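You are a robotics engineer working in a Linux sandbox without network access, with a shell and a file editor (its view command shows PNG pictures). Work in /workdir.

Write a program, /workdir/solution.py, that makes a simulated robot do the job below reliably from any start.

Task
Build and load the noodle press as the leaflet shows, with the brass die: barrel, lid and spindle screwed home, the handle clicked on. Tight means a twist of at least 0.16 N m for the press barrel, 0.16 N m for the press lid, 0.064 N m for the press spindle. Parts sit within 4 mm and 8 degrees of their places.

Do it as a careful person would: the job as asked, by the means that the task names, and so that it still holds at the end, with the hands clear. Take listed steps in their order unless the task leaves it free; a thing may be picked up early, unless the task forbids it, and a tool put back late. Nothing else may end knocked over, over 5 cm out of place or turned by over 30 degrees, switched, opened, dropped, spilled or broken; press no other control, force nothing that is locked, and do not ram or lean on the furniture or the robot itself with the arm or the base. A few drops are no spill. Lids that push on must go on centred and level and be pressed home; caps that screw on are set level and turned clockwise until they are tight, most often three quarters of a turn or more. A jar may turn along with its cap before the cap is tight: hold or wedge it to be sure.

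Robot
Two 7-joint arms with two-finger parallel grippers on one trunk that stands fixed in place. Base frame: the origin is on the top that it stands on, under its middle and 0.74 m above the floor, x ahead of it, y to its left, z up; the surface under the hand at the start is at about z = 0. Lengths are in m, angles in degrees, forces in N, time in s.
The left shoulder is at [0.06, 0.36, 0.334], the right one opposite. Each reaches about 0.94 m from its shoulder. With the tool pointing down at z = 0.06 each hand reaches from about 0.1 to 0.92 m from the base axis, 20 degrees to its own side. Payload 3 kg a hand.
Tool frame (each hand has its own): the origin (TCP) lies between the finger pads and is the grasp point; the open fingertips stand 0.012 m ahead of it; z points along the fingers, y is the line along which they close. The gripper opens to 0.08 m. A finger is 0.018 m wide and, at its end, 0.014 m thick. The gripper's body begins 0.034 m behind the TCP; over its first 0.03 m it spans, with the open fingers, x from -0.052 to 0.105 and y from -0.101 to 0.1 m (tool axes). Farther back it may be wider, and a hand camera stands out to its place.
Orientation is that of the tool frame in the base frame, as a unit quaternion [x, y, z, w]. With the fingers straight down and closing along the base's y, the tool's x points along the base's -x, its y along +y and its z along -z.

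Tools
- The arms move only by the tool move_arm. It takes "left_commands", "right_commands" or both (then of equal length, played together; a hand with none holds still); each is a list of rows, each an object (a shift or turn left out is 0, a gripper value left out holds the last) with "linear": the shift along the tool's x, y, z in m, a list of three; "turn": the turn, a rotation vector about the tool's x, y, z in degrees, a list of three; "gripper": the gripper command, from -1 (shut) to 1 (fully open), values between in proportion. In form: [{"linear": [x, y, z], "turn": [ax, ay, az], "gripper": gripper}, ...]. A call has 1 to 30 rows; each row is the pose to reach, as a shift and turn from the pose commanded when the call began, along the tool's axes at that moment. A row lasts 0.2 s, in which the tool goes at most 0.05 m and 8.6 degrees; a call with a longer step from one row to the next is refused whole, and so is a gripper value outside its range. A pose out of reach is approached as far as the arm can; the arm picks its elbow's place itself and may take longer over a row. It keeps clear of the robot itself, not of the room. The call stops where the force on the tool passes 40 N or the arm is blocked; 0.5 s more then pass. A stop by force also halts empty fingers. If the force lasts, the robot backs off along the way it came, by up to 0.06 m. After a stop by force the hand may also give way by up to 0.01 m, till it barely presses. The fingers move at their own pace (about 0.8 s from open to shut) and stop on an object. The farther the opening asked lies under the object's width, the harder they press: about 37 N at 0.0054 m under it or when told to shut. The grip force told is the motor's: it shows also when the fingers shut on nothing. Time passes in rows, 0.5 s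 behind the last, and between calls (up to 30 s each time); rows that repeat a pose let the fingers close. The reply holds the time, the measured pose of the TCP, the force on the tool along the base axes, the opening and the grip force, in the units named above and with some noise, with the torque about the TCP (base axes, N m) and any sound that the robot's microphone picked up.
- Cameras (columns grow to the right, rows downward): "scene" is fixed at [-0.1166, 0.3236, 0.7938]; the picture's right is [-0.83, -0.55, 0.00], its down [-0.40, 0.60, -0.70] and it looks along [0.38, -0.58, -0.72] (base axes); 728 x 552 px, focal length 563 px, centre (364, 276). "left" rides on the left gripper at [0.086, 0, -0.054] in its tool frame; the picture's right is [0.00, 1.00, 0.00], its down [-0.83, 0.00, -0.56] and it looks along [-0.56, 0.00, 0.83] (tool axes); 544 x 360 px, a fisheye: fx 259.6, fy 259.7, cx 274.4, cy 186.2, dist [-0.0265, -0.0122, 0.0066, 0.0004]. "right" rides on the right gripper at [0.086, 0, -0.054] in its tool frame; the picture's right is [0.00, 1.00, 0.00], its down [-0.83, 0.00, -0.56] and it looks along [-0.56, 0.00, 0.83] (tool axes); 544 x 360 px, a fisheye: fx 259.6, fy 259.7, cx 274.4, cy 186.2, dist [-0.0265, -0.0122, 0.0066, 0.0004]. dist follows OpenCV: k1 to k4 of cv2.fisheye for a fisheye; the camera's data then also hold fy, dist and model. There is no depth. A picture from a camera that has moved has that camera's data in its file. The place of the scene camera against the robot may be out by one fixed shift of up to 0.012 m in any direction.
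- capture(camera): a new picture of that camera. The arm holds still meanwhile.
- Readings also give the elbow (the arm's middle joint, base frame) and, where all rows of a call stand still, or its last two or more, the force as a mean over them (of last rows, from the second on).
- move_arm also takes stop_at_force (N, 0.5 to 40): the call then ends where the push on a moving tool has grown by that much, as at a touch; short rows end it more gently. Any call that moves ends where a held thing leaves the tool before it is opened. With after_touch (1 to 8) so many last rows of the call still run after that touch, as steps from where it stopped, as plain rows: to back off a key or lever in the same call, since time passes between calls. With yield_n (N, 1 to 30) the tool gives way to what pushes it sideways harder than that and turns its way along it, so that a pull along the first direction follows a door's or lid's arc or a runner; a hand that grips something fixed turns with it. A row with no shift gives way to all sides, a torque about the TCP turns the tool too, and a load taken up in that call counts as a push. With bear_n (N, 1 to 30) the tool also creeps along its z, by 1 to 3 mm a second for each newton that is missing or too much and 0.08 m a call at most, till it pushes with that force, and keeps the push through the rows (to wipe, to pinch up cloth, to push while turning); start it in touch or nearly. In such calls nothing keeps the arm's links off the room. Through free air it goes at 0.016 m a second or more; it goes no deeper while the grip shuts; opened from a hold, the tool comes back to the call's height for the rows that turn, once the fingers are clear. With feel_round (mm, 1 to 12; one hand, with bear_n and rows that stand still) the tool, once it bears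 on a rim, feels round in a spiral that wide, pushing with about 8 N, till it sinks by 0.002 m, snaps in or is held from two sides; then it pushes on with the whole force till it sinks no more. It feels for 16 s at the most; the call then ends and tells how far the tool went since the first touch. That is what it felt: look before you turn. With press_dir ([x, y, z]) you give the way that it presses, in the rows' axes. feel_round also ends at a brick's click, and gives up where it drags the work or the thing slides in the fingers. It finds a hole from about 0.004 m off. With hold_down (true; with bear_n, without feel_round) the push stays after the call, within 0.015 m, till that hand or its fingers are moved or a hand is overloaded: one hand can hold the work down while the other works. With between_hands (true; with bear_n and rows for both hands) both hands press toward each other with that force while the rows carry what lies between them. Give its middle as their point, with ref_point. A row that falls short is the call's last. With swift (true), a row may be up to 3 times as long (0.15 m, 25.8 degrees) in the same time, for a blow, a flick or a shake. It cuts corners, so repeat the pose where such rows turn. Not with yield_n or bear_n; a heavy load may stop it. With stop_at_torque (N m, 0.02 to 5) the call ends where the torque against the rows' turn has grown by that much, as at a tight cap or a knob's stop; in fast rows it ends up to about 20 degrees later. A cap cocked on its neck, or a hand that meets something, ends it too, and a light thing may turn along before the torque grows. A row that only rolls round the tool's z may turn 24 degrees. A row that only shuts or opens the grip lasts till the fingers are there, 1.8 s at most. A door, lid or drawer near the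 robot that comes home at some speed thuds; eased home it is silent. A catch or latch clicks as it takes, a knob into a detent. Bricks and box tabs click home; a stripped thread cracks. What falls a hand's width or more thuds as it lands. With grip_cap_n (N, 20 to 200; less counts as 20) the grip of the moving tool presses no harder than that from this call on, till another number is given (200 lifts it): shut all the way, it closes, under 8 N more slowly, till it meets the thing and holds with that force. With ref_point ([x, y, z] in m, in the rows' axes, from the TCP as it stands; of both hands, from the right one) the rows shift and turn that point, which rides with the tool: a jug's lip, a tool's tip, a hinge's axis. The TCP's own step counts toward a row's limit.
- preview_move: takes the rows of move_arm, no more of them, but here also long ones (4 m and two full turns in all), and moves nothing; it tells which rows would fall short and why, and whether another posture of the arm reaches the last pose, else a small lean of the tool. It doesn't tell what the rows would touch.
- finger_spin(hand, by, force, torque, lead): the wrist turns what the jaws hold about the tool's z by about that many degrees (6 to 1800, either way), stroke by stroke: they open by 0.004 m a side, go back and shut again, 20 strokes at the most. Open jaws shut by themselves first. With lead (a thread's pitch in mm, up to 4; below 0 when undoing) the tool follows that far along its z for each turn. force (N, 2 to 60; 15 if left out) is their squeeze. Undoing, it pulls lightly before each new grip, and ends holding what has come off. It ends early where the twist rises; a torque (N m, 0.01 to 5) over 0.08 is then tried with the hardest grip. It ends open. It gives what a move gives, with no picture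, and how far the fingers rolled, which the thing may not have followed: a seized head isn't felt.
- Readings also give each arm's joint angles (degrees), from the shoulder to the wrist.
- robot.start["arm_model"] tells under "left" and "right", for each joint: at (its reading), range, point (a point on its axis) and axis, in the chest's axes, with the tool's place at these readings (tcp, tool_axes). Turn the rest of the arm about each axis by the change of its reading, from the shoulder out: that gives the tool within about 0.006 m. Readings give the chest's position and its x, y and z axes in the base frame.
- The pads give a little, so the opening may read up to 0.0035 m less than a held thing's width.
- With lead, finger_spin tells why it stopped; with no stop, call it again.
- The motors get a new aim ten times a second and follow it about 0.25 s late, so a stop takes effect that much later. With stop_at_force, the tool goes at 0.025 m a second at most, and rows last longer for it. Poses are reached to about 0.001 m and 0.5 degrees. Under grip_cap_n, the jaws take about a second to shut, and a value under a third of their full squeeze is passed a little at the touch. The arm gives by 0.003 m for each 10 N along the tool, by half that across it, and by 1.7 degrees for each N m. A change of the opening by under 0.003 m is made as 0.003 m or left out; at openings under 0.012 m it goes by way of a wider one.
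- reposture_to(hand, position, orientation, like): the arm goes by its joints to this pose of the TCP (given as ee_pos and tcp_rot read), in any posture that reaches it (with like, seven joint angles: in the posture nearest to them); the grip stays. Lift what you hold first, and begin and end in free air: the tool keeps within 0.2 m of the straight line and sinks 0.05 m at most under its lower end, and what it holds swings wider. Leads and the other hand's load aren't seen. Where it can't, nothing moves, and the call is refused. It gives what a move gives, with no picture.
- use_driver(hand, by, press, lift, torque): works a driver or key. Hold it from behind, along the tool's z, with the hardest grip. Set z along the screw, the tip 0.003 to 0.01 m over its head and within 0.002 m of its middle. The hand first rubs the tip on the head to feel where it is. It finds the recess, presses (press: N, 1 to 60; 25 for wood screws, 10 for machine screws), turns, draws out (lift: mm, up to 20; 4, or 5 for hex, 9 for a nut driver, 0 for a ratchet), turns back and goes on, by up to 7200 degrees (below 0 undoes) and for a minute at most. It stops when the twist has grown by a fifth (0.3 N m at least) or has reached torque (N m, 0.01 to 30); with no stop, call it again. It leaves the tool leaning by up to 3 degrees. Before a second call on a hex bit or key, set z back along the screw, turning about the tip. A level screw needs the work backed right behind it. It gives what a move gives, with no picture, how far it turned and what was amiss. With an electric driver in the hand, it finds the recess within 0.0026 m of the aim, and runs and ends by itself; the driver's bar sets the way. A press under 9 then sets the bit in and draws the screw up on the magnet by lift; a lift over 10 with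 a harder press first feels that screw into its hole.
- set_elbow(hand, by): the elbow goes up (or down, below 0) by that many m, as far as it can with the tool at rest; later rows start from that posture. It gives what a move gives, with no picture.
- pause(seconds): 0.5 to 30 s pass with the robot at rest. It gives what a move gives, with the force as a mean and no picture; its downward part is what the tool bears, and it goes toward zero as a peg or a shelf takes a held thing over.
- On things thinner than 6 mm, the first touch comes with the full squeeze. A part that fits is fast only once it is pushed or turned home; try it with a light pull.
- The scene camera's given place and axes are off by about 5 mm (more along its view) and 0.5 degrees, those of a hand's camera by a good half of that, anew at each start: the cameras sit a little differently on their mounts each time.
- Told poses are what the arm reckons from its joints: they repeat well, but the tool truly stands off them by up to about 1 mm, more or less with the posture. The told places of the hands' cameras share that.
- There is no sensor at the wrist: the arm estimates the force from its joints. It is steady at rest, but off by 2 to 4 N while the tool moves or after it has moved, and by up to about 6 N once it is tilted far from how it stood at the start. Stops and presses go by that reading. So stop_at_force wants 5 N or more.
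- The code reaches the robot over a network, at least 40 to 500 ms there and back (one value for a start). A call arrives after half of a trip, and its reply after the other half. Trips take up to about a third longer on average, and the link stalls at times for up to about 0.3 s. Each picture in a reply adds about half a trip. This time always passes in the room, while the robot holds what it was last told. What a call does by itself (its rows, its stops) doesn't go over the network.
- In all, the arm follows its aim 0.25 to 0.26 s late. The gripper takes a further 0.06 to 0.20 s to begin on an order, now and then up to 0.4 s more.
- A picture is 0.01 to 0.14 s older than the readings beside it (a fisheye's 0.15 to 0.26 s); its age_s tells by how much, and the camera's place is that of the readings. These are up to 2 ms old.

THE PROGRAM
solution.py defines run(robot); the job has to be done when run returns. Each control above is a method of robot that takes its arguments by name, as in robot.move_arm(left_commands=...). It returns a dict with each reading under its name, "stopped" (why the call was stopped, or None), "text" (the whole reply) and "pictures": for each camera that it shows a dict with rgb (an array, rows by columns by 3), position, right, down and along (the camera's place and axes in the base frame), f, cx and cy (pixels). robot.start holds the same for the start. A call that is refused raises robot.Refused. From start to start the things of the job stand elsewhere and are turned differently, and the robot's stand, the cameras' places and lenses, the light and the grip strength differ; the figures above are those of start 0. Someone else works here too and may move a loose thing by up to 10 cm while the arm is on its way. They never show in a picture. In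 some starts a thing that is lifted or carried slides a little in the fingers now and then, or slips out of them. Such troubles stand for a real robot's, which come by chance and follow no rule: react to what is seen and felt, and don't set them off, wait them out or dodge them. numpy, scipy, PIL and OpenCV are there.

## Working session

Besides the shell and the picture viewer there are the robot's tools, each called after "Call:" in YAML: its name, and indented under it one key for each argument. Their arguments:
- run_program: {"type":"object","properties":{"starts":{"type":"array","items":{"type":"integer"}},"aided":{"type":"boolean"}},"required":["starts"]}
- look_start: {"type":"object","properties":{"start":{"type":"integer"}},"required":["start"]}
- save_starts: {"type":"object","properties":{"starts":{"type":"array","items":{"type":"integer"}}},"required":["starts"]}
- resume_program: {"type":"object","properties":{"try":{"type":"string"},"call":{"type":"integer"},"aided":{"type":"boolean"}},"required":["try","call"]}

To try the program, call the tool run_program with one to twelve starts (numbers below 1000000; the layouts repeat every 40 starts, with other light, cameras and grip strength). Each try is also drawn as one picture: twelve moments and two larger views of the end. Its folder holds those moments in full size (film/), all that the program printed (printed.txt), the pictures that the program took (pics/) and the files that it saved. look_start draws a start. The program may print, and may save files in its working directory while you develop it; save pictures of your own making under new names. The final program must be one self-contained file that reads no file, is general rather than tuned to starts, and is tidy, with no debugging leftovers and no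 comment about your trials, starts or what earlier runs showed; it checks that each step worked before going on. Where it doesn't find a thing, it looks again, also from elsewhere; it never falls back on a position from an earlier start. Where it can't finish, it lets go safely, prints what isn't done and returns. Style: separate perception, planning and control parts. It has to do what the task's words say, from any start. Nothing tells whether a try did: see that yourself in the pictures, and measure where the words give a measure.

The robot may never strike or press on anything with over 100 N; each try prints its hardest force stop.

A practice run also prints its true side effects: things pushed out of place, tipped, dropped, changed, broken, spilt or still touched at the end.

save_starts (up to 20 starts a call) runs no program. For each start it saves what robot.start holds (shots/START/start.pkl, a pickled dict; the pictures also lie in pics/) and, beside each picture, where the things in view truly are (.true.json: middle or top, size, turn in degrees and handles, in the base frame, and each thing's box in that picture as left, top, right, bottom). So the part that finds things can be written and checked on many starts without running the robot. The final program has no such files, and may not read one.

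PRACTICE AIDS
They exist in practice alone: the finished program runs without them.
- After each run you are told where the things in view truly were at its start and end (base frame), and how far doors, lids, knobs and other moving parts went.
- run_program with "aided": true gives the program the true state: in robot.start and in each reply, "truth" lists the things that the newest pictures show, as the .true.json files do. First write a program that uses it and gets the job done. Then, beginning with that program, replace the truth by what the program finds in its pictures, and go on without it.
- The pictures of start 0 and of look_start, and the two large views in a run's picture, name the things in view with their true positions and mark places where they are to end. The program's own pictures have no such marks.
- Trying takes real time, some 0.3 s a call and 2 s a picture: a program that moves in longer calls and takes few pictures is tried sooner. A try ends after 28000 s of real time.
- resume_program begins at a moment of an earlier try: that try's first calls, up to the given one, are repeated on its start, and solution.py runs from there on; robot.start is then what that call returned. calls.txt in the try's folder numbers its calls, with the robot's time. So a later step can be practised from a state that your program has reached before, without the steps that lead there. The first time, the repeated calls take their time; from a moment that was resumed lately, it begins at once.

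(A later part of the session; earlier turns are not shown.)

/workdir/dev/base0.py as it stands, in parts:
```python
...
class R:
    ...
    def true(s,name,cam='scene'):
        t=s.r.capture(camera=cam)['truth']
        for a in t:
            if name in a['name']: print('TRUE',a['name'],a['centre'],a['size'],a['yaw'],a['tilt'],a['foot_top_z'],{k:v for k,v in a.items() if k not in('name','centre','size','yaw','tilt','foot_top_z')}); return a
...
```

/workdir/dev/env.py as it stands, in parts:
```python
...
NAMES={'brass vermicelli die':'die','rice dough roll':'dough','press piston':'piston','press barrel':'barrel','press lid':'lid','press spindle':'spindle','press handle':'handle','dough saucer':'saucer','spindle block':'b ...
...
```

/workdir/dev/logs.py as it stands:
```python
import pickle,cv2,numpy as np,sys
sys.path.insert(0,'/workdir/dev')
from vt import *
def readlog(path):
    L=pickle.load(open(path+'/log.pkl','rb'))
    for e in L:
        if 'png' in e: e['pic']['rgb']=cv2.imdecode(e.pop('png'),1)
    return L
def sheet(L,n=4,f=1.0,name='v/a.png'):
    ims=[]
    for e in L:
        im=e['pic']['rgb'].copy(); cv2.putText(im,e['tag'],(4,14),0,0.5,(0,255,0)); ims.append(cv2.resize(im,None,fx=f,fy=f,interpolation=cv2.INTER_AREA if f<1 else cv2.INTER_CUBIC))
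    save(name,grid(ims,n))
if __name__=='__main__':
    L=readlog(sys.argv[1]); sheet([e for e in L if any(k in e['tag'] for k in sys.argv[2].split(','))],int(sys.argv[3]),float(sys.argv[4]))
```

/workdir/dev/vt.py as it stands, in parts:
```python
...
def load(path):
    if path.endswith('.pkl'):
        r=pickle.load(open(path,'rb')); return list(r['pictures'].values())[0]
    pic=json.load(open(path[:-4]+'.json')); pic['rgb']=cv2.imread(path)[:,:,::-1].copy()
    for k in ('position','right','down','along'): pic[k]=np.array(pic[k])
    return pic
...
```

View /workdir/start0/pics/000_scene.png

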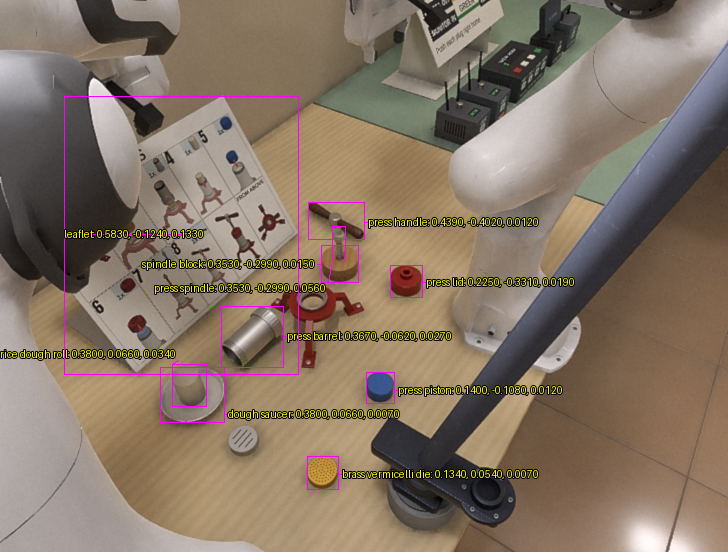

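```bash
cd /workdir; cat > dev/lay.py <<'E'
from env import *
import json
for s in range(20):
    T={}
    for f in glob.glob(f'shots/{s}/pics/*.true.json'):
        d=json.load(open(f)); d=d if isinstance(d,list) else d.get('things',d)
        for t in d:
            if t['name'] in NAMES: T[NAMES[t['name']]]=t
    print(s,' '.join('%s(%.2f,%.2f%s)'%(n[:3],*T[n]['centre'][:2],'' if n not in('barrel','handle','leaflet') else ',%d/%d'%(T[n]['yaw'],T[n]['tilt'])) for n in ('ribbon','die','barrel','dough','piston','lid','spindle','handle','leaflet') if n in T))
E
python3 dev/lay.py; cat runs/027_start3/calls.txt | head -30; python3 - <<'E'
import pickle
d=pickle.load(open('/workdir/shots/0/start.pkl','rb')); print(d.keys()); print(d['text'][:1500] if 'text' in d else '')
E
```

```text
0 die(0.13,0.05) bar(0.37,-0.06,86/93) dou(0.38,0.07) pis(0.14,-0.11) lid(0.23,-0.33) spi(0.35,-0.30) han(0.44,-0.40,172/0) lea(0.58,-0.12,-91/0)
1 die(0.23,-0.04) bar(0.34,0.28,-50/93) dou(0.37,0.43) pis(0.45,-0.11) lid(0.47,0.04) spi(0.35,0.01) han(0.27,-0.15,149/0) lea(0.64,0.08,-92/0)
2 die(0.14,0.00) bar(0.41,-0.04,-6/93) dou(0.39,0.09) pis(0.41,-0.14) lid(0.23,-0.49) spi(0.27,-0.29) han(0.43,-0.59,145/0) lea(0.59,-0.14,-96/0)
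3 rib(0.26,0.18) die(0.56,0.20) bar(0.20,-0.20,166/93) dou(0.35,0.22) pis(0.39,-0.32) lid(0.34,0.03) spi(0.36,-0.19) han(0.23,-0.31,-16/0) lea(0.59,-0.13,-86/0)
4 rib(0.26,0.23) die(0.48,0.10) bar(0.43,-0.09,10/93) dou(0.37,0.31) pis(0.30,-0.27) lid(0.19,-0.02) spi(0.28,-0.14) han(0.39,-0.41,-62/0) lea(0.65,-0.10,-92/0)
5 rib(0.26,0.13) die(0.25,-0.26) bar(0.48,0.12,-55/93) dou(0.35,0.22) pis(0.48,-0.15) lid(0.47,0.01) spi(0.37,-0.27) han(0.47,-0.40,146/0) lea(0.65,-0.16,-91/0)
6 die(0.40,-0.20) bar(0.46,-0.04,22/93) dou(0.36,0.23) pis(0.49,-0.20) lid(0.32,-0.40) spi(0.40,-0.29) han(0.13,-0.14,-165/0) lea(0.63,-0.14,-90/0)
7 rib(0.26,0.38) die(0.39,0.18) bar(0.42,0.09,-123/93) dou(0.43,0.32) pis(0.46,-0.08) lid(0.18,0.02) spi(0.36,-0.04) han(0.25,-0.14,-47/0) lea(0.65,0.16,-88/0)
8 die(0.31,-0.27) bar(0.30,-0.04,56/89) dou(0.45,0.14) pis(0.45,-0.43) lid(0.22,-0.17) spi(0.47,-0.25) han(0.20,-0.57,32/0) lea(0.65,-0.28,-95/0)
9 rib(0.26,0.38) die(0.13,0.14) bar(0.47,0.04,120/93) dou(0.36,0.41) pis(0.13,-0.16) lid(0.47,0.22) spi(0.35,-0.06) han(0.15,-0.01,-10/0) lea(0.65,0.12,-84/0)
10 rib(0.26,0.38) die(0.47,0.42) bar(0.18,0.15,-120/93) dou(0.35,0.37) pis(0.31,-0.20) lid(0.48,0.07) spi(0.42,-0.04) han(0.20,-0.21,-120/0) lea(0.65,0.17,-84/0)
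11 rib(0.26,0.28) die(0.32,-0.09) bar(0.36,0.19,-33/93) dou(0.29,0.38) pis(0.17,0.06) lid(0.12,-0.08) spi(0.43,-0.13) han(0.12,-0.20,-162/0) lea(0.61,0.03,-86/0)
12 die(0.11,0.12) bar(0.38,0.23,-20/93) dou(0.28,0.48) pis(0.12,-0.11) lid(0.33,-0.00) spi(0.23,-0.06) han(0.35,-0.16,-96/0) lea(0.55,0.19,-90/0)
13 die(0.29,0.09) bar(0.41,-0.11,33/93) dou(0.39,0.24) pis(0.44,0.07) lid(0.22,-0.28) spi(0.44,-0.25) han(0.25,-0.41,57/0) lea(0.66,-0.12,-95/0)
14 rib(0.26,0.03) die(0.23,0.14) bar(0.15,-0.21,-88/93) dou(0.39,0.08) pis(0.29,-0.52) lid(0.42,-0.43) spi(0.32,-0.39) han(0.56,-0.55,170/0) lea(0.61,-0.08,-98/0)
15 die(0.12,0.02) bar(0.35,0.15,46/93) dou(0.45,0.45) pis(0.15,0.16) lid(0.27,-0.21) spi(0.34,-0.00) han(0.38,-0.17,73/0) lea(0.57,0.12,-89/0)
16 die(0.38,0.02) bar(0.46,-0.10,57/93) dou(0.34,0.23) pis(0.20,-0.19) lid(0.38,-0.21) spi(0.31,-0.33) han(0.43,-0.47,157/0) lea(0.63,-0.10,-89/0)
17 die(0.36,0.01) bar(0.16,0.13,-39/93) dou(0.38,0.18) pis(0.39,-0.27) lid(0.39,-0.13) spi(0.24,-0.21) han(0.28,-0.37,-63/0) lea(0.67,0.03,-89/0)
18 die(0.52,0.20) bar(0.29,0.26,15/93) dou(0.46,0.37) pis(0.34,-0.12) lid(0.45,0.12) spi(0.31,0.02) han(0.30,-0.23,176/0) lea(0.66,0.06,-92/0)
19 rib(0.21,0.43) die(0.41,0.21) bar(0.28,0.27,151/93) dou(0.38,0.52) pis(0.41,0.05) lid(0.23,-0.16) spi(0.31,-0.01) han(0.15,0.08,-108/0) lea(0.60,0.24,-92/0)
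1 1.0 s move_arm
2 3.0 s move_arm
3 4.2 s move_arm
4 6.0 s move_arm
5 10.7 s reposture_to
6 11.2 s preview_move
7 15.2 s move_arm
8 17.3 s reposture_to
9 19.1 s move_arm
10 20.5 s move_arm
11 21.0 s capture
12 21.7 s preview_move
13 24.1 s move_arm
14 26.0 s reposture_to
15 27.8 s move_arm
16 29.2 s move_arm
17 29.7 s capture
18 30.6 s preview_move
19 33.0 s move_arm
20 34.7 s reposture_to
21 36.4 s move_arm
22 37.9 s move_arm
23 38.4 s capture
24 39.1 s preview_move
25 41.6 s move_arm
26 43.4 s reposture_to
27 45.2 s move_arm
28 46.6 s move_arm
29 47.0 s capture
30 51.0 s reposture_to
dict_keys(['stopped', 'text', 'time_s', 'left_ee_pos', 'left_tcp_rot', 'left_force', 'left_moment', 'left_finger_gap', 'left_finger_force', 'left_joint angles', 'left_elbow', 'right_ee_pos', 'right_tcp_rot', 'right_force', 'right_moment', 'right_finger_gap', 'right_finger_force', 'right_joint angles', 'right_elbow', 'chest position', 'chest axes', 'pictures', 'arm_model'])
time_s: 0.0
left_ee_pos: [0.5566, -0.0586, 0.3409]
left_tcp_rot: [-0.001, 1.0, 0.0, 0.0]
left_force: [0.0, 0.0, 0.0]
left_moment: [0.0, 0.0, 0.0]
left_finger_gap: 0.0799
left_finger_force: 0.1
left_joint angles: [31.7, 17.8, 9.7, 93.7, -3.1, 68.8, 42.2]
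left_elbow: [0.2009, 0.2569, 0.6099]
right_ee_pos: [0.3934, -0.5101, 0.3549]
right_tcp_rot: [0.0, 1.0, 0.0, 0.0]
right_force: [0.0, 0.0, 0.0]
right_moment: [0.0, 0.0, 0.0]
right_finger_gap: 0.0799
right_finger_force: 0.1
right_joint angles: [-23.2, -33.8, -1.0, 147.7, -0.6, 66.1, -23.8]
right_elbow: [-0.0389, -0.319, 0.6429]
chest position: [0.0001, 0.0001, 0.334]
chest axes: [[1.0, 0.0004, 0.0], [-0.0004, 1.0, 0.0], [0.0, 0.0, 1.0]]
```

```bash
cd /workdir; for r in 016 017 018 019 020 021 022 023 024 025; do echo "== $r"; cut -c1-330 runs/${r}_start0/printed.txt | head -14; done | head -120; python3 - <<'E'
import pickle,numpy as np
for s in range(20):
    d=pickle.load(open(f'/workdir/shots/{s}/start.pkl','rb')); print(np.round(d['left_ee_pos'],2),np.round(d['right_ee_pos'],2),end=' | ')
E
```

```text
== 016
grip left t 590.6 [0.3536, -0.2994, 0.1397] [-148.2, 0.2, -0.3] F [-0.1, -1.5, 0.5] M [0.19, -0.1, -0.04] gap 0.0505 0.1 STOP  {}
TRUE press spindle [0.354, -0.299, 0.056] [0.02, 0.023, 0.1] -59.0 0 [0.006, 0.106] {}
 left t 603.5 [0.3474, -0.297, 0.0852] [-137.7, 0.1, -0.2] F [0.9, -2.3, 1.2] M [0.07, -0.02, 0.16] gap 0.0505 0.0 STOP  {}
grip left t 605.3 [0.3475, -0.2972, 0.0854] [-137.7, 0.0, -0.1] F [1.4, -2.8, 1.7] M [0.04, -0.04, 0.17] gap 0.0211 37.0 STOP  {}
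TRUE press spindle [0.351, -0.296, 0.056] [0.02, 0.023, 0.1] -58.0 4 [0.006, 0.107] {}
 left t 609.5 [0.3536, -0.2989, 0.0855] [-138.2, 0.2, 0.1] F [-1.0, -2.6, 5.2] M [-0.02, -0.01, 0.0] gap 0.0208 36.5 STOP  {}
TRUE press spindle [0.357, -0.298, 0.056] [0.02, 0.023, 0.1] -58.0 3 [0.005, 0.107] {}
TRUE spindle block [0.358, -0.299, 0.015] [0.07, 0.07, 0.03] 122.0 0 [0.0, 0.03] {}
grip left t 611.9 [0.3536, -0.2987, 0.0854] [-138.2, 0.2, 0.2] F [0.2, -3.0, 0.9] M [-0.07, -0.09, 0.0] gap 0.0259 0.0 STOP  {}
TRUE press spindle [0.358, -0.299, 0.056] [0.02, 0.023, 0.1] -57.0 2 [0.006, 0.107] {}
grip left t 613.4 [0.3537, -0.2989, 0.0856] [-138.2, 0.2, 0.3] F [0.4, -3.2, 0.9] M [-0.12, -0.1, 0.0] gap 0.0205 37.5 STOP  {}
TRUE press spindle [0.357, -0.298, 0.056] [0.02, 0.023, 0.1] -55.0 3 [0.006, 0.107] {}
 left t 615.6 [0.3535, -0.2993, 0.1229] [-138.2, 0.2, 0.2] F [0.8, -0.4, -1.0] M [-0.12, 0.05, -0.13] gap 0.0205 36.7 STOP  {}
TRUE press spindle [0.355, -0.298, 0.26] [0.02, 0.023, 0.1] -55.0 2 [0.21, 0.311] {}
== 017
grip left t 590.6 [0.3527, -0.299, 0.1401] [-148.2, 0.2, -0.3] F [0.3, -1.4, 0.6] M [0.08, 0.06, -0.24] gap 0.0505 0.1 STOP  {}
TRUE press spindle [0.353, -0.299, 0.056] [0.02, 0.023, 0.1] -59.0 0 [0.006, 0.106] {}
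 left t 598.0 [0.3539, -0.2993, 0.0855] [-148.2, 0.2, -0.2] F [1.7, -2.7, 0.8] M [0.3, -0.05, 0.1] gap 0.0505 0.0 STOP  {}
grip left t 600.2 [0.3537, -0.2991, 0.0858] [-148.2, -0.2, 0.3] F [1.1, -2.7, 3.4] M [0.28, 0.04, -0.05] gap 0.0194 36.8 STOP  {}
TRUE press spindle [0.353, -0.299, 0.056] [0.02, 0.023, 0.1] -59.0 1 [0.006, 0.106] {}
 left t 602.8 [0.3525, -0.2987, 0.1246] [-148.2, -0.2, 0.2] F [0.7, -2.7, -1.4] M [0.18, -0.15, -0.06] gap 0.0194 37.0 STOP  {}
TRUE press spindle [0.352, -0.3, 0.26] [0.02, 0.023, 0.1] -59.0 1 [0.209, 0.31] {}
 left t 611.6 [0.31, -0.1601, 0.2659] [-90.0, 0.3, -0.2] F [0.8, -1.5, -0.8] M [0.0, 0.0, 0.23] gap 0.0194 37.0 STOP  {}
TRUE press spindle [0.309, -0.16, 0.236] [0.02, 0.023, 0.1] -1.0 1 [0.186, 0.286] {}
touch left t 615.4 [0.3104, -0.1598, 0.2589] [-90.0, 0.3, -0.2] F [0.6, -0.7, 0.0] M [0.1, -0.07, 0.23] gap 0.0194 37.1 STOP stopped in row 11 (left hand): the force on the tool changed by as much as was asked; the commanded pose now lies on the row's line, as far along as the tool got {}
TRUE press spindle [0.31, -0.16, 0.229] [0.02, 0.023, 0.1] 0.0 0 [0.179, 0.279] {}
spin left t 685.8 [0.3107, -0.1595, 0.2471] [141.4, -0.2, -0.2] F [1.2, -1.3, -1.1] M [0.11, 0.03, -0.04] gap 0.0316 0.0 STOP the twist at the wrist rose to the torque asked for {'fingers rolled': 1052.0, 'strokes': 8}
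   q [7.5, 20.0, 60.1, 117.5, -21.4, 54.5, -139.7]
TRUE press spindle [0.31, -0.16, 0.217] [0.02, 0.023, 0.1] -7.0 0 [0.167, 0.267] {}
== 018
 left t 696.5 [0.4073, -0.3422, 0.3124] [-176.9, 0.1, 0.1] F [-0.4, -1.2, 0.1] M [0.08, -0.16, 0.09] gap 0.0497 0.0 STOP  {'left hand out of reach, approached as far as the arm can': 'row 5 (row 5: the arm is stretched; short by 0.03 m and 5.0 degrees)'}
 left t 700.0 [0.4173, -0.3581, 0.2221] [179.5, 0.3, 0.3] F [0.1, -0.3, -0.2] M [-0.09, -0.23, -0.03] gap 0.0497 0.1 STOP  {'left hand out of reach, approached as far as the arm can': 'row 1 (row 1: the arm is stretched; short by 0.032 m and 2.0 degrees)'}
 left t 703.4 [0.4195, -0.3626, 0.1798] [178.1, 0.3, 0.3] F [-0.1, -0.9, 0.0] M [-0.05, -0.14, -0.06] gap 0.0497 0.0 STOP  {'left hand out of reach, approached as far as the arm can': 'row 1 (row 1: the arm is stretched; short by 0.025 m and 1.0 degrees)'}
grip left t 705.3 [0.4196, -0.3624, 0.1796] [178.1, 0.4, 0.5] F [-0.1, -0.8, 0.0] M [-0.05, -0.15, -0.06] gap 0.0 29.0 STOP  {}
TRUE press handle [0.439, -0.402, 0.012] [0.148, 0.026, 0.023] 172.0 0 [0.0, 0.023] {}
TRUE press handle [0.439, -0.402, 0.012] [0.148, 0.026, 0.023] 172.0 0 [0.0, 0.023] {}
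 left t 713.6 [0.3094, -0.1598, 0.288] [-89.9, -0.2, -0.1] F [1.6, -0.5, 0.2] M [-0.17, 0.06, 0.05] gap 0.0 29.0 STOP  {}
TRUE press handle [0.439, -0.402, 0.012] [0.148, 0.026, 0.023] 172.0 0 [0.0, 0.023] {}
touch left t 718.0 [0.3098, -0.16, 0.2786] [-89.9, -0.2, -0.1] F [0.9, -0.3, 0.4] M [-0.02, -0.01, 0.16] gap 0.0 28.6 STOP stopped in row 14 (left hand): the force on the tool changed by as much as was asked; the commanded pose now lies on the row's line, as far along as the tool got {}
TRUE press handle [0.439, -0.402, 0.012] [0.148, 0.026, 0.023] 172.0 0 [0.0, 0.023] {}
time_s: 718.0
left_ee_pos: [0.3098, -0.16, 0.2786]
left_tcp_rot: [0.707, 0.708, -0.002, 0.001]
left_force: [0.9, -0.3, 0.4]
== 019
 left t 695.3 [0.3489, 0.3002, 0.3612] [-150.0, 0.2, 0.1] F [0.0, -1.1, 0.2] M [0.14, -0.11, 0.18] gap 0.0799 0.1 STOP  {}
unpark right t 698.8 [0.4996, -0.4374, 0.3984] [-0.2, -0.3, -0.1] F [-0.4, 0.8, 0.3] M [-0.02, -0.11, -0.06] gap 0.037 0.1 STOP  {}
[-9.8, -20.2, -0.1, 130.3, -0.1, 69.7, -9.7]
 right t 700.4 [0.4384, -0.4017, 0.3003] [-7.6, 0.4, 0.1] F [1.8, -1.1, -0.2] M [0.12, 0.13, -0.05] gap 0.05 0.2 STOP  {}
 right t 704.8 [0.4388, -0.4018, 0.0689] [-8.1, 0.0, 0.0] F [1.4, -0.3, 0.8] M [0.2, 0.08, -0.03] gap 0.05 0.1 STOP  {}
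 right t 708.9 [0.4388, -0.4023, 0.0145] [-8.1, 0.1, -0.0] F [0.8, -0.3, -1.4] M [-0.01, 0.17, -0.05] gap 0.05 0.1 STOP  {}
grip right t 710.7 [0.4388, -0.4023, 0.0145] [-8.1, 0.1, -0.0] F [0.8, -0.5, -1.2] M [0.05, 0.14, -0.05] gap 0.0251 36.7 STOP  {}
TRUE press handle [0.439, -0.402, 0.012] [0.148, 0.026, 0.023] 172.0 0 [0.0, 0.023] {}
 right t 712.9 [0.4382, -0.4014, 0.1846] [-8.1, -0.5, 0.0] F [0.9, -0.5, 0.2] M [0.06, 0.06, -0.09] gap 0.0 28.2 STOP stopped in row 4 (right hand): the held thing left the tool; the commanded pose is now the measured one {}
TRUE press handle [0.443, -0.377, 0.013] [0.148, 0.026, 0.023] 174.0 90 [0.0, 0.026] {}
 right t 719.5 [0.3096, -0.16, 0.2881] [90.0, -0.2, -0.2] F [1.2, 0.0, 0.2] M [0.13, 0.18, 0.01] gap 0.0 28.6 STOP  {}
TRUE press handle [0.443, -0.377, 0.013] [0.148, 0.026, 0.023] 174.0 90 [-0.002, 0.028] {}
touch right t 723.6 [0.31, -0.1599, 0.2787] [90.0, -0.2, -0.2] F [1.7, -0.3, 0.9] M [0.1, 0.13, 0.03] gap 0.0 28.7 STOP stopped in row 12 (right hand): the force on the tool changed by as much as was asked; the commanded pose now lies on the row's line, as far along as the tool got {}
TRUE press handle [0.443, -0.377, 0.013] [0.148, 0.026, 0.023] 174.0 90 [-0.002, 0.028] {}
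== 020
 right t 710.6 [0.439, -0.4022, 0.0147] [-8.1, 0.1, -0.0] F [0.6, 0.0, -1.3] M [-0.02, 0.15, -0.06] gap 0.05 0.0 STOP  {}
grip right t 711.9 [0.4389, -0.4022, 0.0146] [-8.1, 0.1, -0.0] F [0.6, -0.2, -1.3] M [-0.03, 0.16, -0.02] gap 0.0251 37.1 STOP  {}
TRUE press handle [0.439, -0.402, 0.012] [0.148, 0.026, 0.023] 172.0 0 [0.0, 0.023] {}
 right t 713.9 [0.4393, -0.4022, 0.0301] [-8.1, -0.1, 0.0] F [0.7, 0.2, -1.1] M [0.11, 0.12, -0.14] gap 0.0251 37.6 STOP  {}
TRUE press handle [0.439, -0.402, 0.027] [0.148, 0.026, 0.023] 172.0 0 [0.015, 0.039] {}
 right t 715.6 [0.4386, -0.4018, 0.0597] [-8.1, -0.1, 0.0] F [0.2, -1.2, -1.6] M [0.08, 0.07, -0.12] gap 0.0251 36.5 STOP  {}
TRUE press handle [0.438, -0.402, 0.057] [0.148, 0.026, 0.023] 172.0 0 [0.045, 0.068] {}
 right t 717.6 [0.439, -0.4024, 0.1005] [-8.1, -0.1, 0.0] F [-0.2, 0.0, -1.6] M [0.14, -0.03, 0.0] gap 0.0251 37.1 STOP  {}
TRUE press handle [0.439, -0.402, 0.098] [0.148, 0.026, 0.023] 172.0 0 [0.086, 0.109] {}
 right t 720.0 [0.4383, -0.4017, 0.1999] [-8.1, -0.1, 0.0] F [-0.1, -0.9, -1.2] M [0.12, 0.01, -0.15] gap 0.0251 37.2 STOP  {}
TRUE press handle [0.438, -0.402, 0.197] [0.148, 0.026, 0.023] 172.0 0 [0.185, 0.209] {}
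 right t 722.8 [0.4388, -0.4016, 0.3197] [-8.1, -0.1, 0.1] F [1.7, -1.4, -0.9] M [0.26, 0.19, -0.1] gap 0.0251 37.2 STOP  {}
TRUE press handle [0.439, -0.401, 0.317] [0.148, 0.026, 0.023] 172.0 0 [0.305, 0.328] {}
== 021
 right t 724.8 [0.439, -0.4015, 0.3197] [-8.1, -0.1, 0.0] F [1.7, -1.1, -1.0] M [0.22, 0.2, -0.13] gap 0.0251 37.1 STOP  {}
 right t 731.8 [0.3103, -0.1594, 0.2879] [89.7, 0.0, 0.2] F [0.6, -0.4, 0.0] M [0.08, 0.07, 0.05] gap 0.0251 36.3 STOP  {}
TRUE press handle [0.31, -0.16, 0.285] [0.148, 0.026, 0.023] -90.0 0 [0.273, 0.297] {}
touch right t 738.2 [0.3101, -0.1593, 0.2686] [89.7, 0.1, 0.1] F [0.5, -0.3, 1.5] M [0.11, 0.13, -0.09] gap 0.0251 36.7 STOP stopped in row 23 (right hand): the force on the tool changed by as much as was asked; the commanded pose now lies on the row's line, as far along as the tool got {}
TRUE press handle [0.31, -0.16, 0.266] [0.148, 0.026, 0.023] -90.0 0 [0.254, 0.277] {}
touch right t 741.3 [0.3104, -0.1591, 0.2686] [89.7, -0.1, 0.1] F [0.5, 0.1, 1.6] M [-0.01, 0.09, -0.04] gap 0.0251 36.8 STOP stopped in row 8 (right hand): the force on the tool changed by as much as was asked; the commanded pose now lies on the row's line, as far along as the tool got {}
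TRUE press handle [0.31, -0.159, 0.266] [0.148, 0.026, 0.023] -90.0 0 [0.254, 0.277] {}
touch right t 744.8 [0.3105, -0.1591, 0.2673] [89.7, -0.2, 0.0] F [-4.2, -5.4, 24.9] M [0.05, 0.23, 0.02] gap 0.0251 36.9 STOP  {'heard': 'snap'}
TRUE press handle [0.31, -0.159, 0.264] [0.148, 0.026, 0.023] -90.0 0 [0.253, 0.276] {}
.5, 8.3, 163.6, 6.5, 53.8, -56.1]
right_elbow: [-0.056, -0.4151, 0.634]
right joints allow a turn about the tool's z of: [220.0, -210.0]
chest position: [0.0, 0.0001, 0.334]
chest axes: [[1.0, 0.0, 0.0003], [0.0, 1.0, -0.0001], [-0.0003, 0.0001, 1.0]]
== 022
 left t 687.1 [0.3106, -0.1593, 0.247] [141.4, -0.2, -0.2] F [1.2, -1.4, -1.0] M [0.1, 0.02, -0.04] gap 0.0316 0.1 STOP  {}
    [('barrel', 180.0, 0.062), ('lid', -136.0, 0.143), ('spindle', -7.0, 0.167)]
0.064
   698.7 the twist at the wrist rose to the torque asked for 0.0 2 None
    [('barrel', 180.0, 0.062), ('lid', -136.0, 0.143), ('spindle', -7.0, 0.167)]
0.12
   710.6 the twist at the wrist rose to the torque asked for 0.0 2 None
    [('barrel', 180.0, 0.062), ('lid', -136.0, 0.143), ('spindle', -7.0, 0.167)]
0.12
   722.8 the twist at the wrist rose to the torque asked for 0.0 2 None
    [('barrel', 180.0, 0.062), ('lid', -136.0, 0.143), ('spindle', -7.0, 0.167)]
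0.2
   735.1 the twist at the wrist rose to the torque asked for 0.0 2 None
    [('barrel', 180.0, 0.062), ('lid', -136.0, 0.143), ('spindle', -7.0, 0.167)]
== 023
 left t 535.9 [0.2714, 0.0213, 0.299] [-51.8, 1.3, 1.0] F [-0.4, -1.3, 0.4] M [-0.1, -0.07, 0.28] gap 0.0 28.2 STOP  {}
    [('barrel', -177.0, 0.062), ('lid', 156.0, 0.0), ('spindle', -58.0, 0.006)]
-30 0.05
   538.6 the jaws are shut, and hold nothing 0.0 0 None
    [('barrel', -177.0, 0.062), ('lid', 156.0, 0.0), ('spindle', -58.0, 0.006)]
-30 0.09
   541.2 the jaws are shut, and hold nothing 0.0 0 None
    [('barrel', -177.0, 0.062), ('lid', 156.0, 0.0), ('spindle', -58.0, 0.006)]
-30 0.12
   543.8 the jaws are shut, and hold nothing 0.0 0 None
    [('barrel', -177.0, 0.062), ('lid', 156.0, 0.0), ('spindle', -58.0, 0.006)]
-30 0.16
   546.5 the jaws are shut, and hold nothing 0.0 0 None
    [('barrel', -177.0, 0.062), ('lid', 156.0, 0.0), ('spindle', -58.0, 0.006)]
== 024
[ 0.56 -0.06  0.34] [ 0.39 -0.51  0.35] | [0.59 0.22 0.32] [ 0.58 -0.3   0.3 ] | [ 0.56 -0.07  0.32] [ 0.4  -0.48  0.36] | [0.54 0.12 0.31] [ 0.49 -0.41  0.33] | [0.56 0.07 0.28] [ 0.41 -0.43  0.38] | [ 0.59 -0.    0.27] [ 0.48 -0.47  0.27] | [ 0.48 -0.06  0.37] [ 0.39 -0.55  0.29] | [0.54 0.23 0.32] [ 0.53 -0.15  0.29] | [ 0.56 -0.07  0.34] [ 0.36 -0.48  0.28] | [0.45 0.31 0.35] [ 0.65 -0.12  0.37] | [0.45 0.31 0.31] [ 0.67 -0.14  0.27] | [0.55 0.12 0.3 ] [ 0.5  -0.4   0.28] | [0.61 0.2  0.31] [ 0.59 -0.32  0.32] | [ 0.62 -0.03  0.34] [ 0.48 -0.47  0.27] | [ 0.55 -0.09  0.29] [ 0.42 -0.44  0.36] | [0.52 0.27 0.31] [ 0.5  -0.24  0.3 ] | [ 0.56 -0.06  0.35] [ 0.44 -0.48  0.32] | [ 0.52 -0.07  0.31] [ 0.49 -0.46  0.29] | [0.55 0.26 0.35] [ 0.48 -0.21  0.34] | [0.51 0.43 0.29] [ 0.54 -0.03  0.27] | 
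```

```bash
cd /workdir; for r in 012 013 014 015; do echo "== $r"; grep -v '^TRUE' runs/${r}_start0/printed.txt | cut -c1-300 | grep -E 'spin|touch|feel' | head -8; done; echo; tail -n +14 runs/022_start0/printed.txt | cut -c1-200 | head -30; echo; cut -c1-250 runs/024_start0/printed.txt | head -20;  cut -c1-280 runs/025_start0/printed.txt | head -20
```

```text
== 012
== 013
touch left t 470.5 [0.3107, -0.16, 0.1687] [-90.3, -0.3, -0.3] F [1.4, -1.2, 0.3] M [0.19, -0.01, 0.19] gap 0.0424 28.7 STOP  {}
feel left t 478.3 [0.3108, -0.1596, 0.1664] [-88.9, 0.0, -0.2] F [1.0, -1.3, 0.0] M [0.12, 0.07, 0.07] gap 0.0421 28.4 STOP stopped in row 3 (left hand): it sank and bears again, or is held from two sides; the commanded pose is now the measured one {'the left tool went since the first touch': [-0.00
the left tool went since the first touch: [-0.0001, 0.0007, 0.0]
== 014
touch left t 517.3 [0.3106, -0.1598, 0.1693] [-89.7, -0.0, 0.2] F [3.4, 0.7, -0.2] M [0.08, -0.07, 0.17] gap 0.0586 37.1 STOP stopped in row 28 (left hand): the force on the tool changed by as much as was asked; the commanded pose now lies on the row's line, as far along as the tool got {}
spin left t 568.1 [0.3103, -0.1592, 0.1637] [149.8, -0.1, -0.1] F [0.1, -1.4, -0.8] M [0.03, -0.04, -0.07] gap 0.0745 0.1 STOP the twist at the wrist rose to the torque asked for {'fingers rolled': 692.0, 'strokes': 6}
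== 015
touch left t 603.1 [0.3096, -0.1596, 0.2356] [-89.8, -0.1, 0.1] F [0.5, -2.0, -0.2] M [0.08, -0.04, 0.27] gap 0.0 28.6 STOP  {}
touch left t 606.1 [0.3095, -0.1592, 0.2246] [-89.8, -0.1, 0.1] F [1.0, -1.0, 0.7] M [0.0, -0.03, 0.18] gap 0.0 28.6 STOP  {}
spin left t 609.1 [0.3096, -0.1593, 0.2248] [-89.8, -0.1, 0.1] F [1.1, -1.0, 0.7] M [0.0, -0.03, 0.17] gap 0.0 28.9 STOP the jaws are shut, and hold nothing {'fingers rolled': 0.0, 'strokes': 0}
spin left t 612.2 [0.3096, -0.1593, 0.2247] [-89.8, -0.1, 0.1] F [0.9, -1.0, 0.6] M [0.01, -0.03, 0.17] gap 0.0 28.7 STOP the jaws are shut, and hold nothing {'fingers rolled': 0.0, 'strokes': 0}
spin left t 615.2 [0.3096, -0.1593, 0.2248] [-89.8, -0.1, 0.1] F [1.0, -1.0, 0.7] M [0.0, -0.02, 0.18] gap 0.0 28.9 STOP the jaws are shut, and hold nothing {'fingers rolled': 0.0, 'strokes': 0}

    [('barrel', 180.0, 0.062), ('lid', -136.0, 0.143), ('spindle', -7.0, 0.167)]
0.3
   747.5 the twist at the wrist rose to the torque asked for 2.0 2 None
    [('barrel', 180.0, 0.062), ('lid', -136.0, 0.143), ('spindle', -7.0, 0.167)]
0.5
   764.1 None 120.0 2 None
    [('barrel', 180.0, 0.062), ('lid', -136.0, 0.143), ('spindle', -7.0, 0.167)]
0.8
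   785.8 None 120.0 2 None
    [('barrel', 180.0, 0.062), ('lid', -136.0, 0.143), ('spindle', -7.0, 0.167)]
1.2
   807.4 None 120.0 2 None
    [('barrel', 180.0, 0.062), ('lid', -136.0, 0.143), ('spindle', -7.0, 0.167)]

 left t 539.9 [0.2735, 0.0187, 0.3852] [-51.7, 1.7, 0.9] F [0.6, -0.8, -0.8] M [0.04, -0.1, 0.0] gap 0.0799 0.1 STOP  {}
    [('barrel', -177.0, 0.062), ('lid', 156.0, 0.0), ('spindle', -58.0, 0.006)]
 left t 545.6 [0.3101, -0.1593, 0.164] [-119.7, -0.3, 0.1] F [1.3, -0.7, 1.3] M [-0.07, -0.16, -0.05] gap 0.0799 0.0 STOP  {}
-30 0.09
   558.6 the twist at the wrist rose to the torque asked for 0.0 2 None
    [('barrel', -179.0, 0.062), ('lid', 156.0, 0.0), ('spindle', -58.0, 0.006)]
-30 0.12
   571.1 the twist at the wrist rose to the torque asked for 0.0 2 None
    [('barrel', -179.0, 0.062), ('lid', 156.0, 0.0), ('spindle', -58.0, 0.006)]
-30 0.16
   583.9 the twist at the wrist rose to the torque asked for 0.0 2 None
    [('barrel', -179.0, 0.062), ('lid', 156.0, 0.0), ('spindle', -58.0, 0.006)]
-30 0.2
   596.7 the twist at the wrist rose to the torque asked for -1.0 2 None
    [('barrel', -176.0, 0.062), ('lid', 156.0, 0.0), ('spindle', -58.0, 0.006)]
-30 0.25
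   610.0 the twist at the wrist rose to the torque asked for -2.0 2 None
    [('barrel', -171.0, 0.062), ('lid', 156.0, 0.0), ('spindle', -58.0, 0.006)]
-30 0.3
   617.5 None -30.0 1 None
{"at": [31.72, 17.79, 9.68, 93.69, -3.14, 68.81, 42.2], "range": [[-164.0, 164.0], [-99.0, 99.0], [-164.0, 164.0], [6.0, 174.0], [-164.0, 164.0], [-33.0, 179.0], [-209.0, 119.0]], "point": [[0.06, 0.36, 0.0], [0.06, 0.36, 0.0], [0.1421, 0.3092, 0.3009], [0.2007, 0.2567, 0.2761], 
 left t 6.2 [0.4007, 0.0803, 0.3304] [-90.1, -56.1, 0.1] F [0.9, -0.2, -1.5] M [-0.07, -0.24, -0.32] gap 0.0799 0.0 STOP  {}
```

```bash
cd /workdir; grep -h -A1 '^dough' runs/02[67]_*/printed.txt | cut -c1-200 | grep -v '^piston\|^--'; grep -h 'trouble\|stand view\|SLIP\|MOVED\|no reach' runs/02[67]_*/printed.txt | cut -c1-330
```

```text
dough 316 plan 0.4s [('left', -15, np.float64(1.7)), ('left', -15, np.float64(1.7))]
   gap 0.0365 1.0 0.0365 in hand [ 0.  0. -1.]
dough 578 plan 0.5s [('left', 0, np.float64(1.5)), ('left', 0, np.float64(1.5))]
   trouble the part slipped out of the fingers
dough 392 [('r', 15, 1.7)] gap 0.0351 2.9 0.0351 [-1.  0.  0.] 0
dough 276 [('r', 0, 1.7)] gap 0.0364 0.1 0.0364 [   8.    1. -100.] 0
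   trouble the right arm did not get through: stopped in row 7 (right hand): the force on the tool changed by as much as was asked; the commanded pose now lies on the row's line, as far along as the t
dough 642 [('r', 0, 1.5)]    low park [ 0.147  -0.2022  0.2055]
SLIP at [ 0.    -0.     0.038] [(array([0.001, 0.   , 0.068]), 0)]
dough 548 [('r', 0, 1.5)] gap 0.0357 2.5 0.0357 [2. 0. 0.] 0
dough 492 [('r', 0, 1.5)] gap 0.0365 1.9 0.0365 [ 1. -1.  0.] 0
dough 532 [('r', 0, 1.5)] gap 0.035 3.0 0.035 [ 1. -1. -1.] 0
dough 540 [('r', 0, 1.5)] gap 0.0367 1.0 0.0367 [0. 1. 0.] 0
dough 304 [('l', -15, 1.7)] gap 0.0354 1.5 0.0354 [-1.  0.  0.] 0
   trouble reposture_to was refused: it found no way there; nothing moved
   SLIP at [-0.00022736  0.00038246  0.10009066] [{'name': 'press barrel', 'centre': [0.438, -0.017, 0.029], 'size': [0.058, 0.058, 0.092], 'yaw': 83.0, 'tilt': 92, 'foot_top_z': [-0.014, 0.071]}]
   trouble the part slipped out of the fingers
   SLIP at [-0.0006 -0.0006  0.0857] [{'name': 'press piston', 'centre': [0.39, -0.131, 0.012], 'size': [0.044, 0.044, 0.024], 'yaw': 100.0, 'tilt': 0, 'foot_top_z': [0.0, 0.024]}]
die 92 [('r', 0, 2.0)] SLIP at [0.   0.   0.09] [(array([0.001, 0.   , 0.007]), 0)]
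   trouble the right arm did not get through: stopped in row 7 (right hand): the force on the tool changed by as much as was asked; the commanded pose now lies on the row's line, as far along as the tool got
piston 152 [('r', 0, 1.7)]    trouble there is no free way for the right arm
handle 4 [('l', -30, 4.2)]    trouble the left arm did not get through: the arm fell short
barrel 4 [('l', 0, 1.7)] SLIP at [0.    0.001 0.093] [(array([-0.016, -0.04 , -0.001]), 93)]
SLIP at [ 0.    -0.     0.038] [(array([0.001, 0.   , 0.068]), 0)]
   trouble the right arm did not get through: stopped in row 11 (right hand): the force on the tool changed by as much as was asked; the commanded pose now lies on the row's line, as far along as the tool got
stand view right reposture_to was refused: it found no way there; nothing moved
piston 312 [('l', 0, 1.5)] SLIP at [0.    0.    0.101] [(array([0.   , 0.001, 0.012]), 0)]
die 62 [('r', 0, 1.8)] SLIP at [ 0.    -0.     0.072] [(array([-0.001,  0.   ,  0.007]), 0)]
barrel 24 [('r', 0, 1.6)]    trouble the left arm did not get through: stopped in row 6 (left hand): the force on the tool passed its limit at 46 N (the readings are from after the stop); the commanded pose is now the measured one
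   trouble the right arm did not get through: stopped in row 6 (right hand): the force on the tool passed its limit at 57 N (the readings are from after the stop); the commanded pose is now the measured one
   trouble the right arm did not get through: stopped in row 6 (right hand): the force on the tool passed its limit at 54 N (the readings are from after the stop); the commanded pose is now the measured one
lid 126 [('r', 0, 1.6)] SLIP at [-0.001  0.     0.099] [(array([-0.071,  0.052,  0.02 ]), 176)]
```

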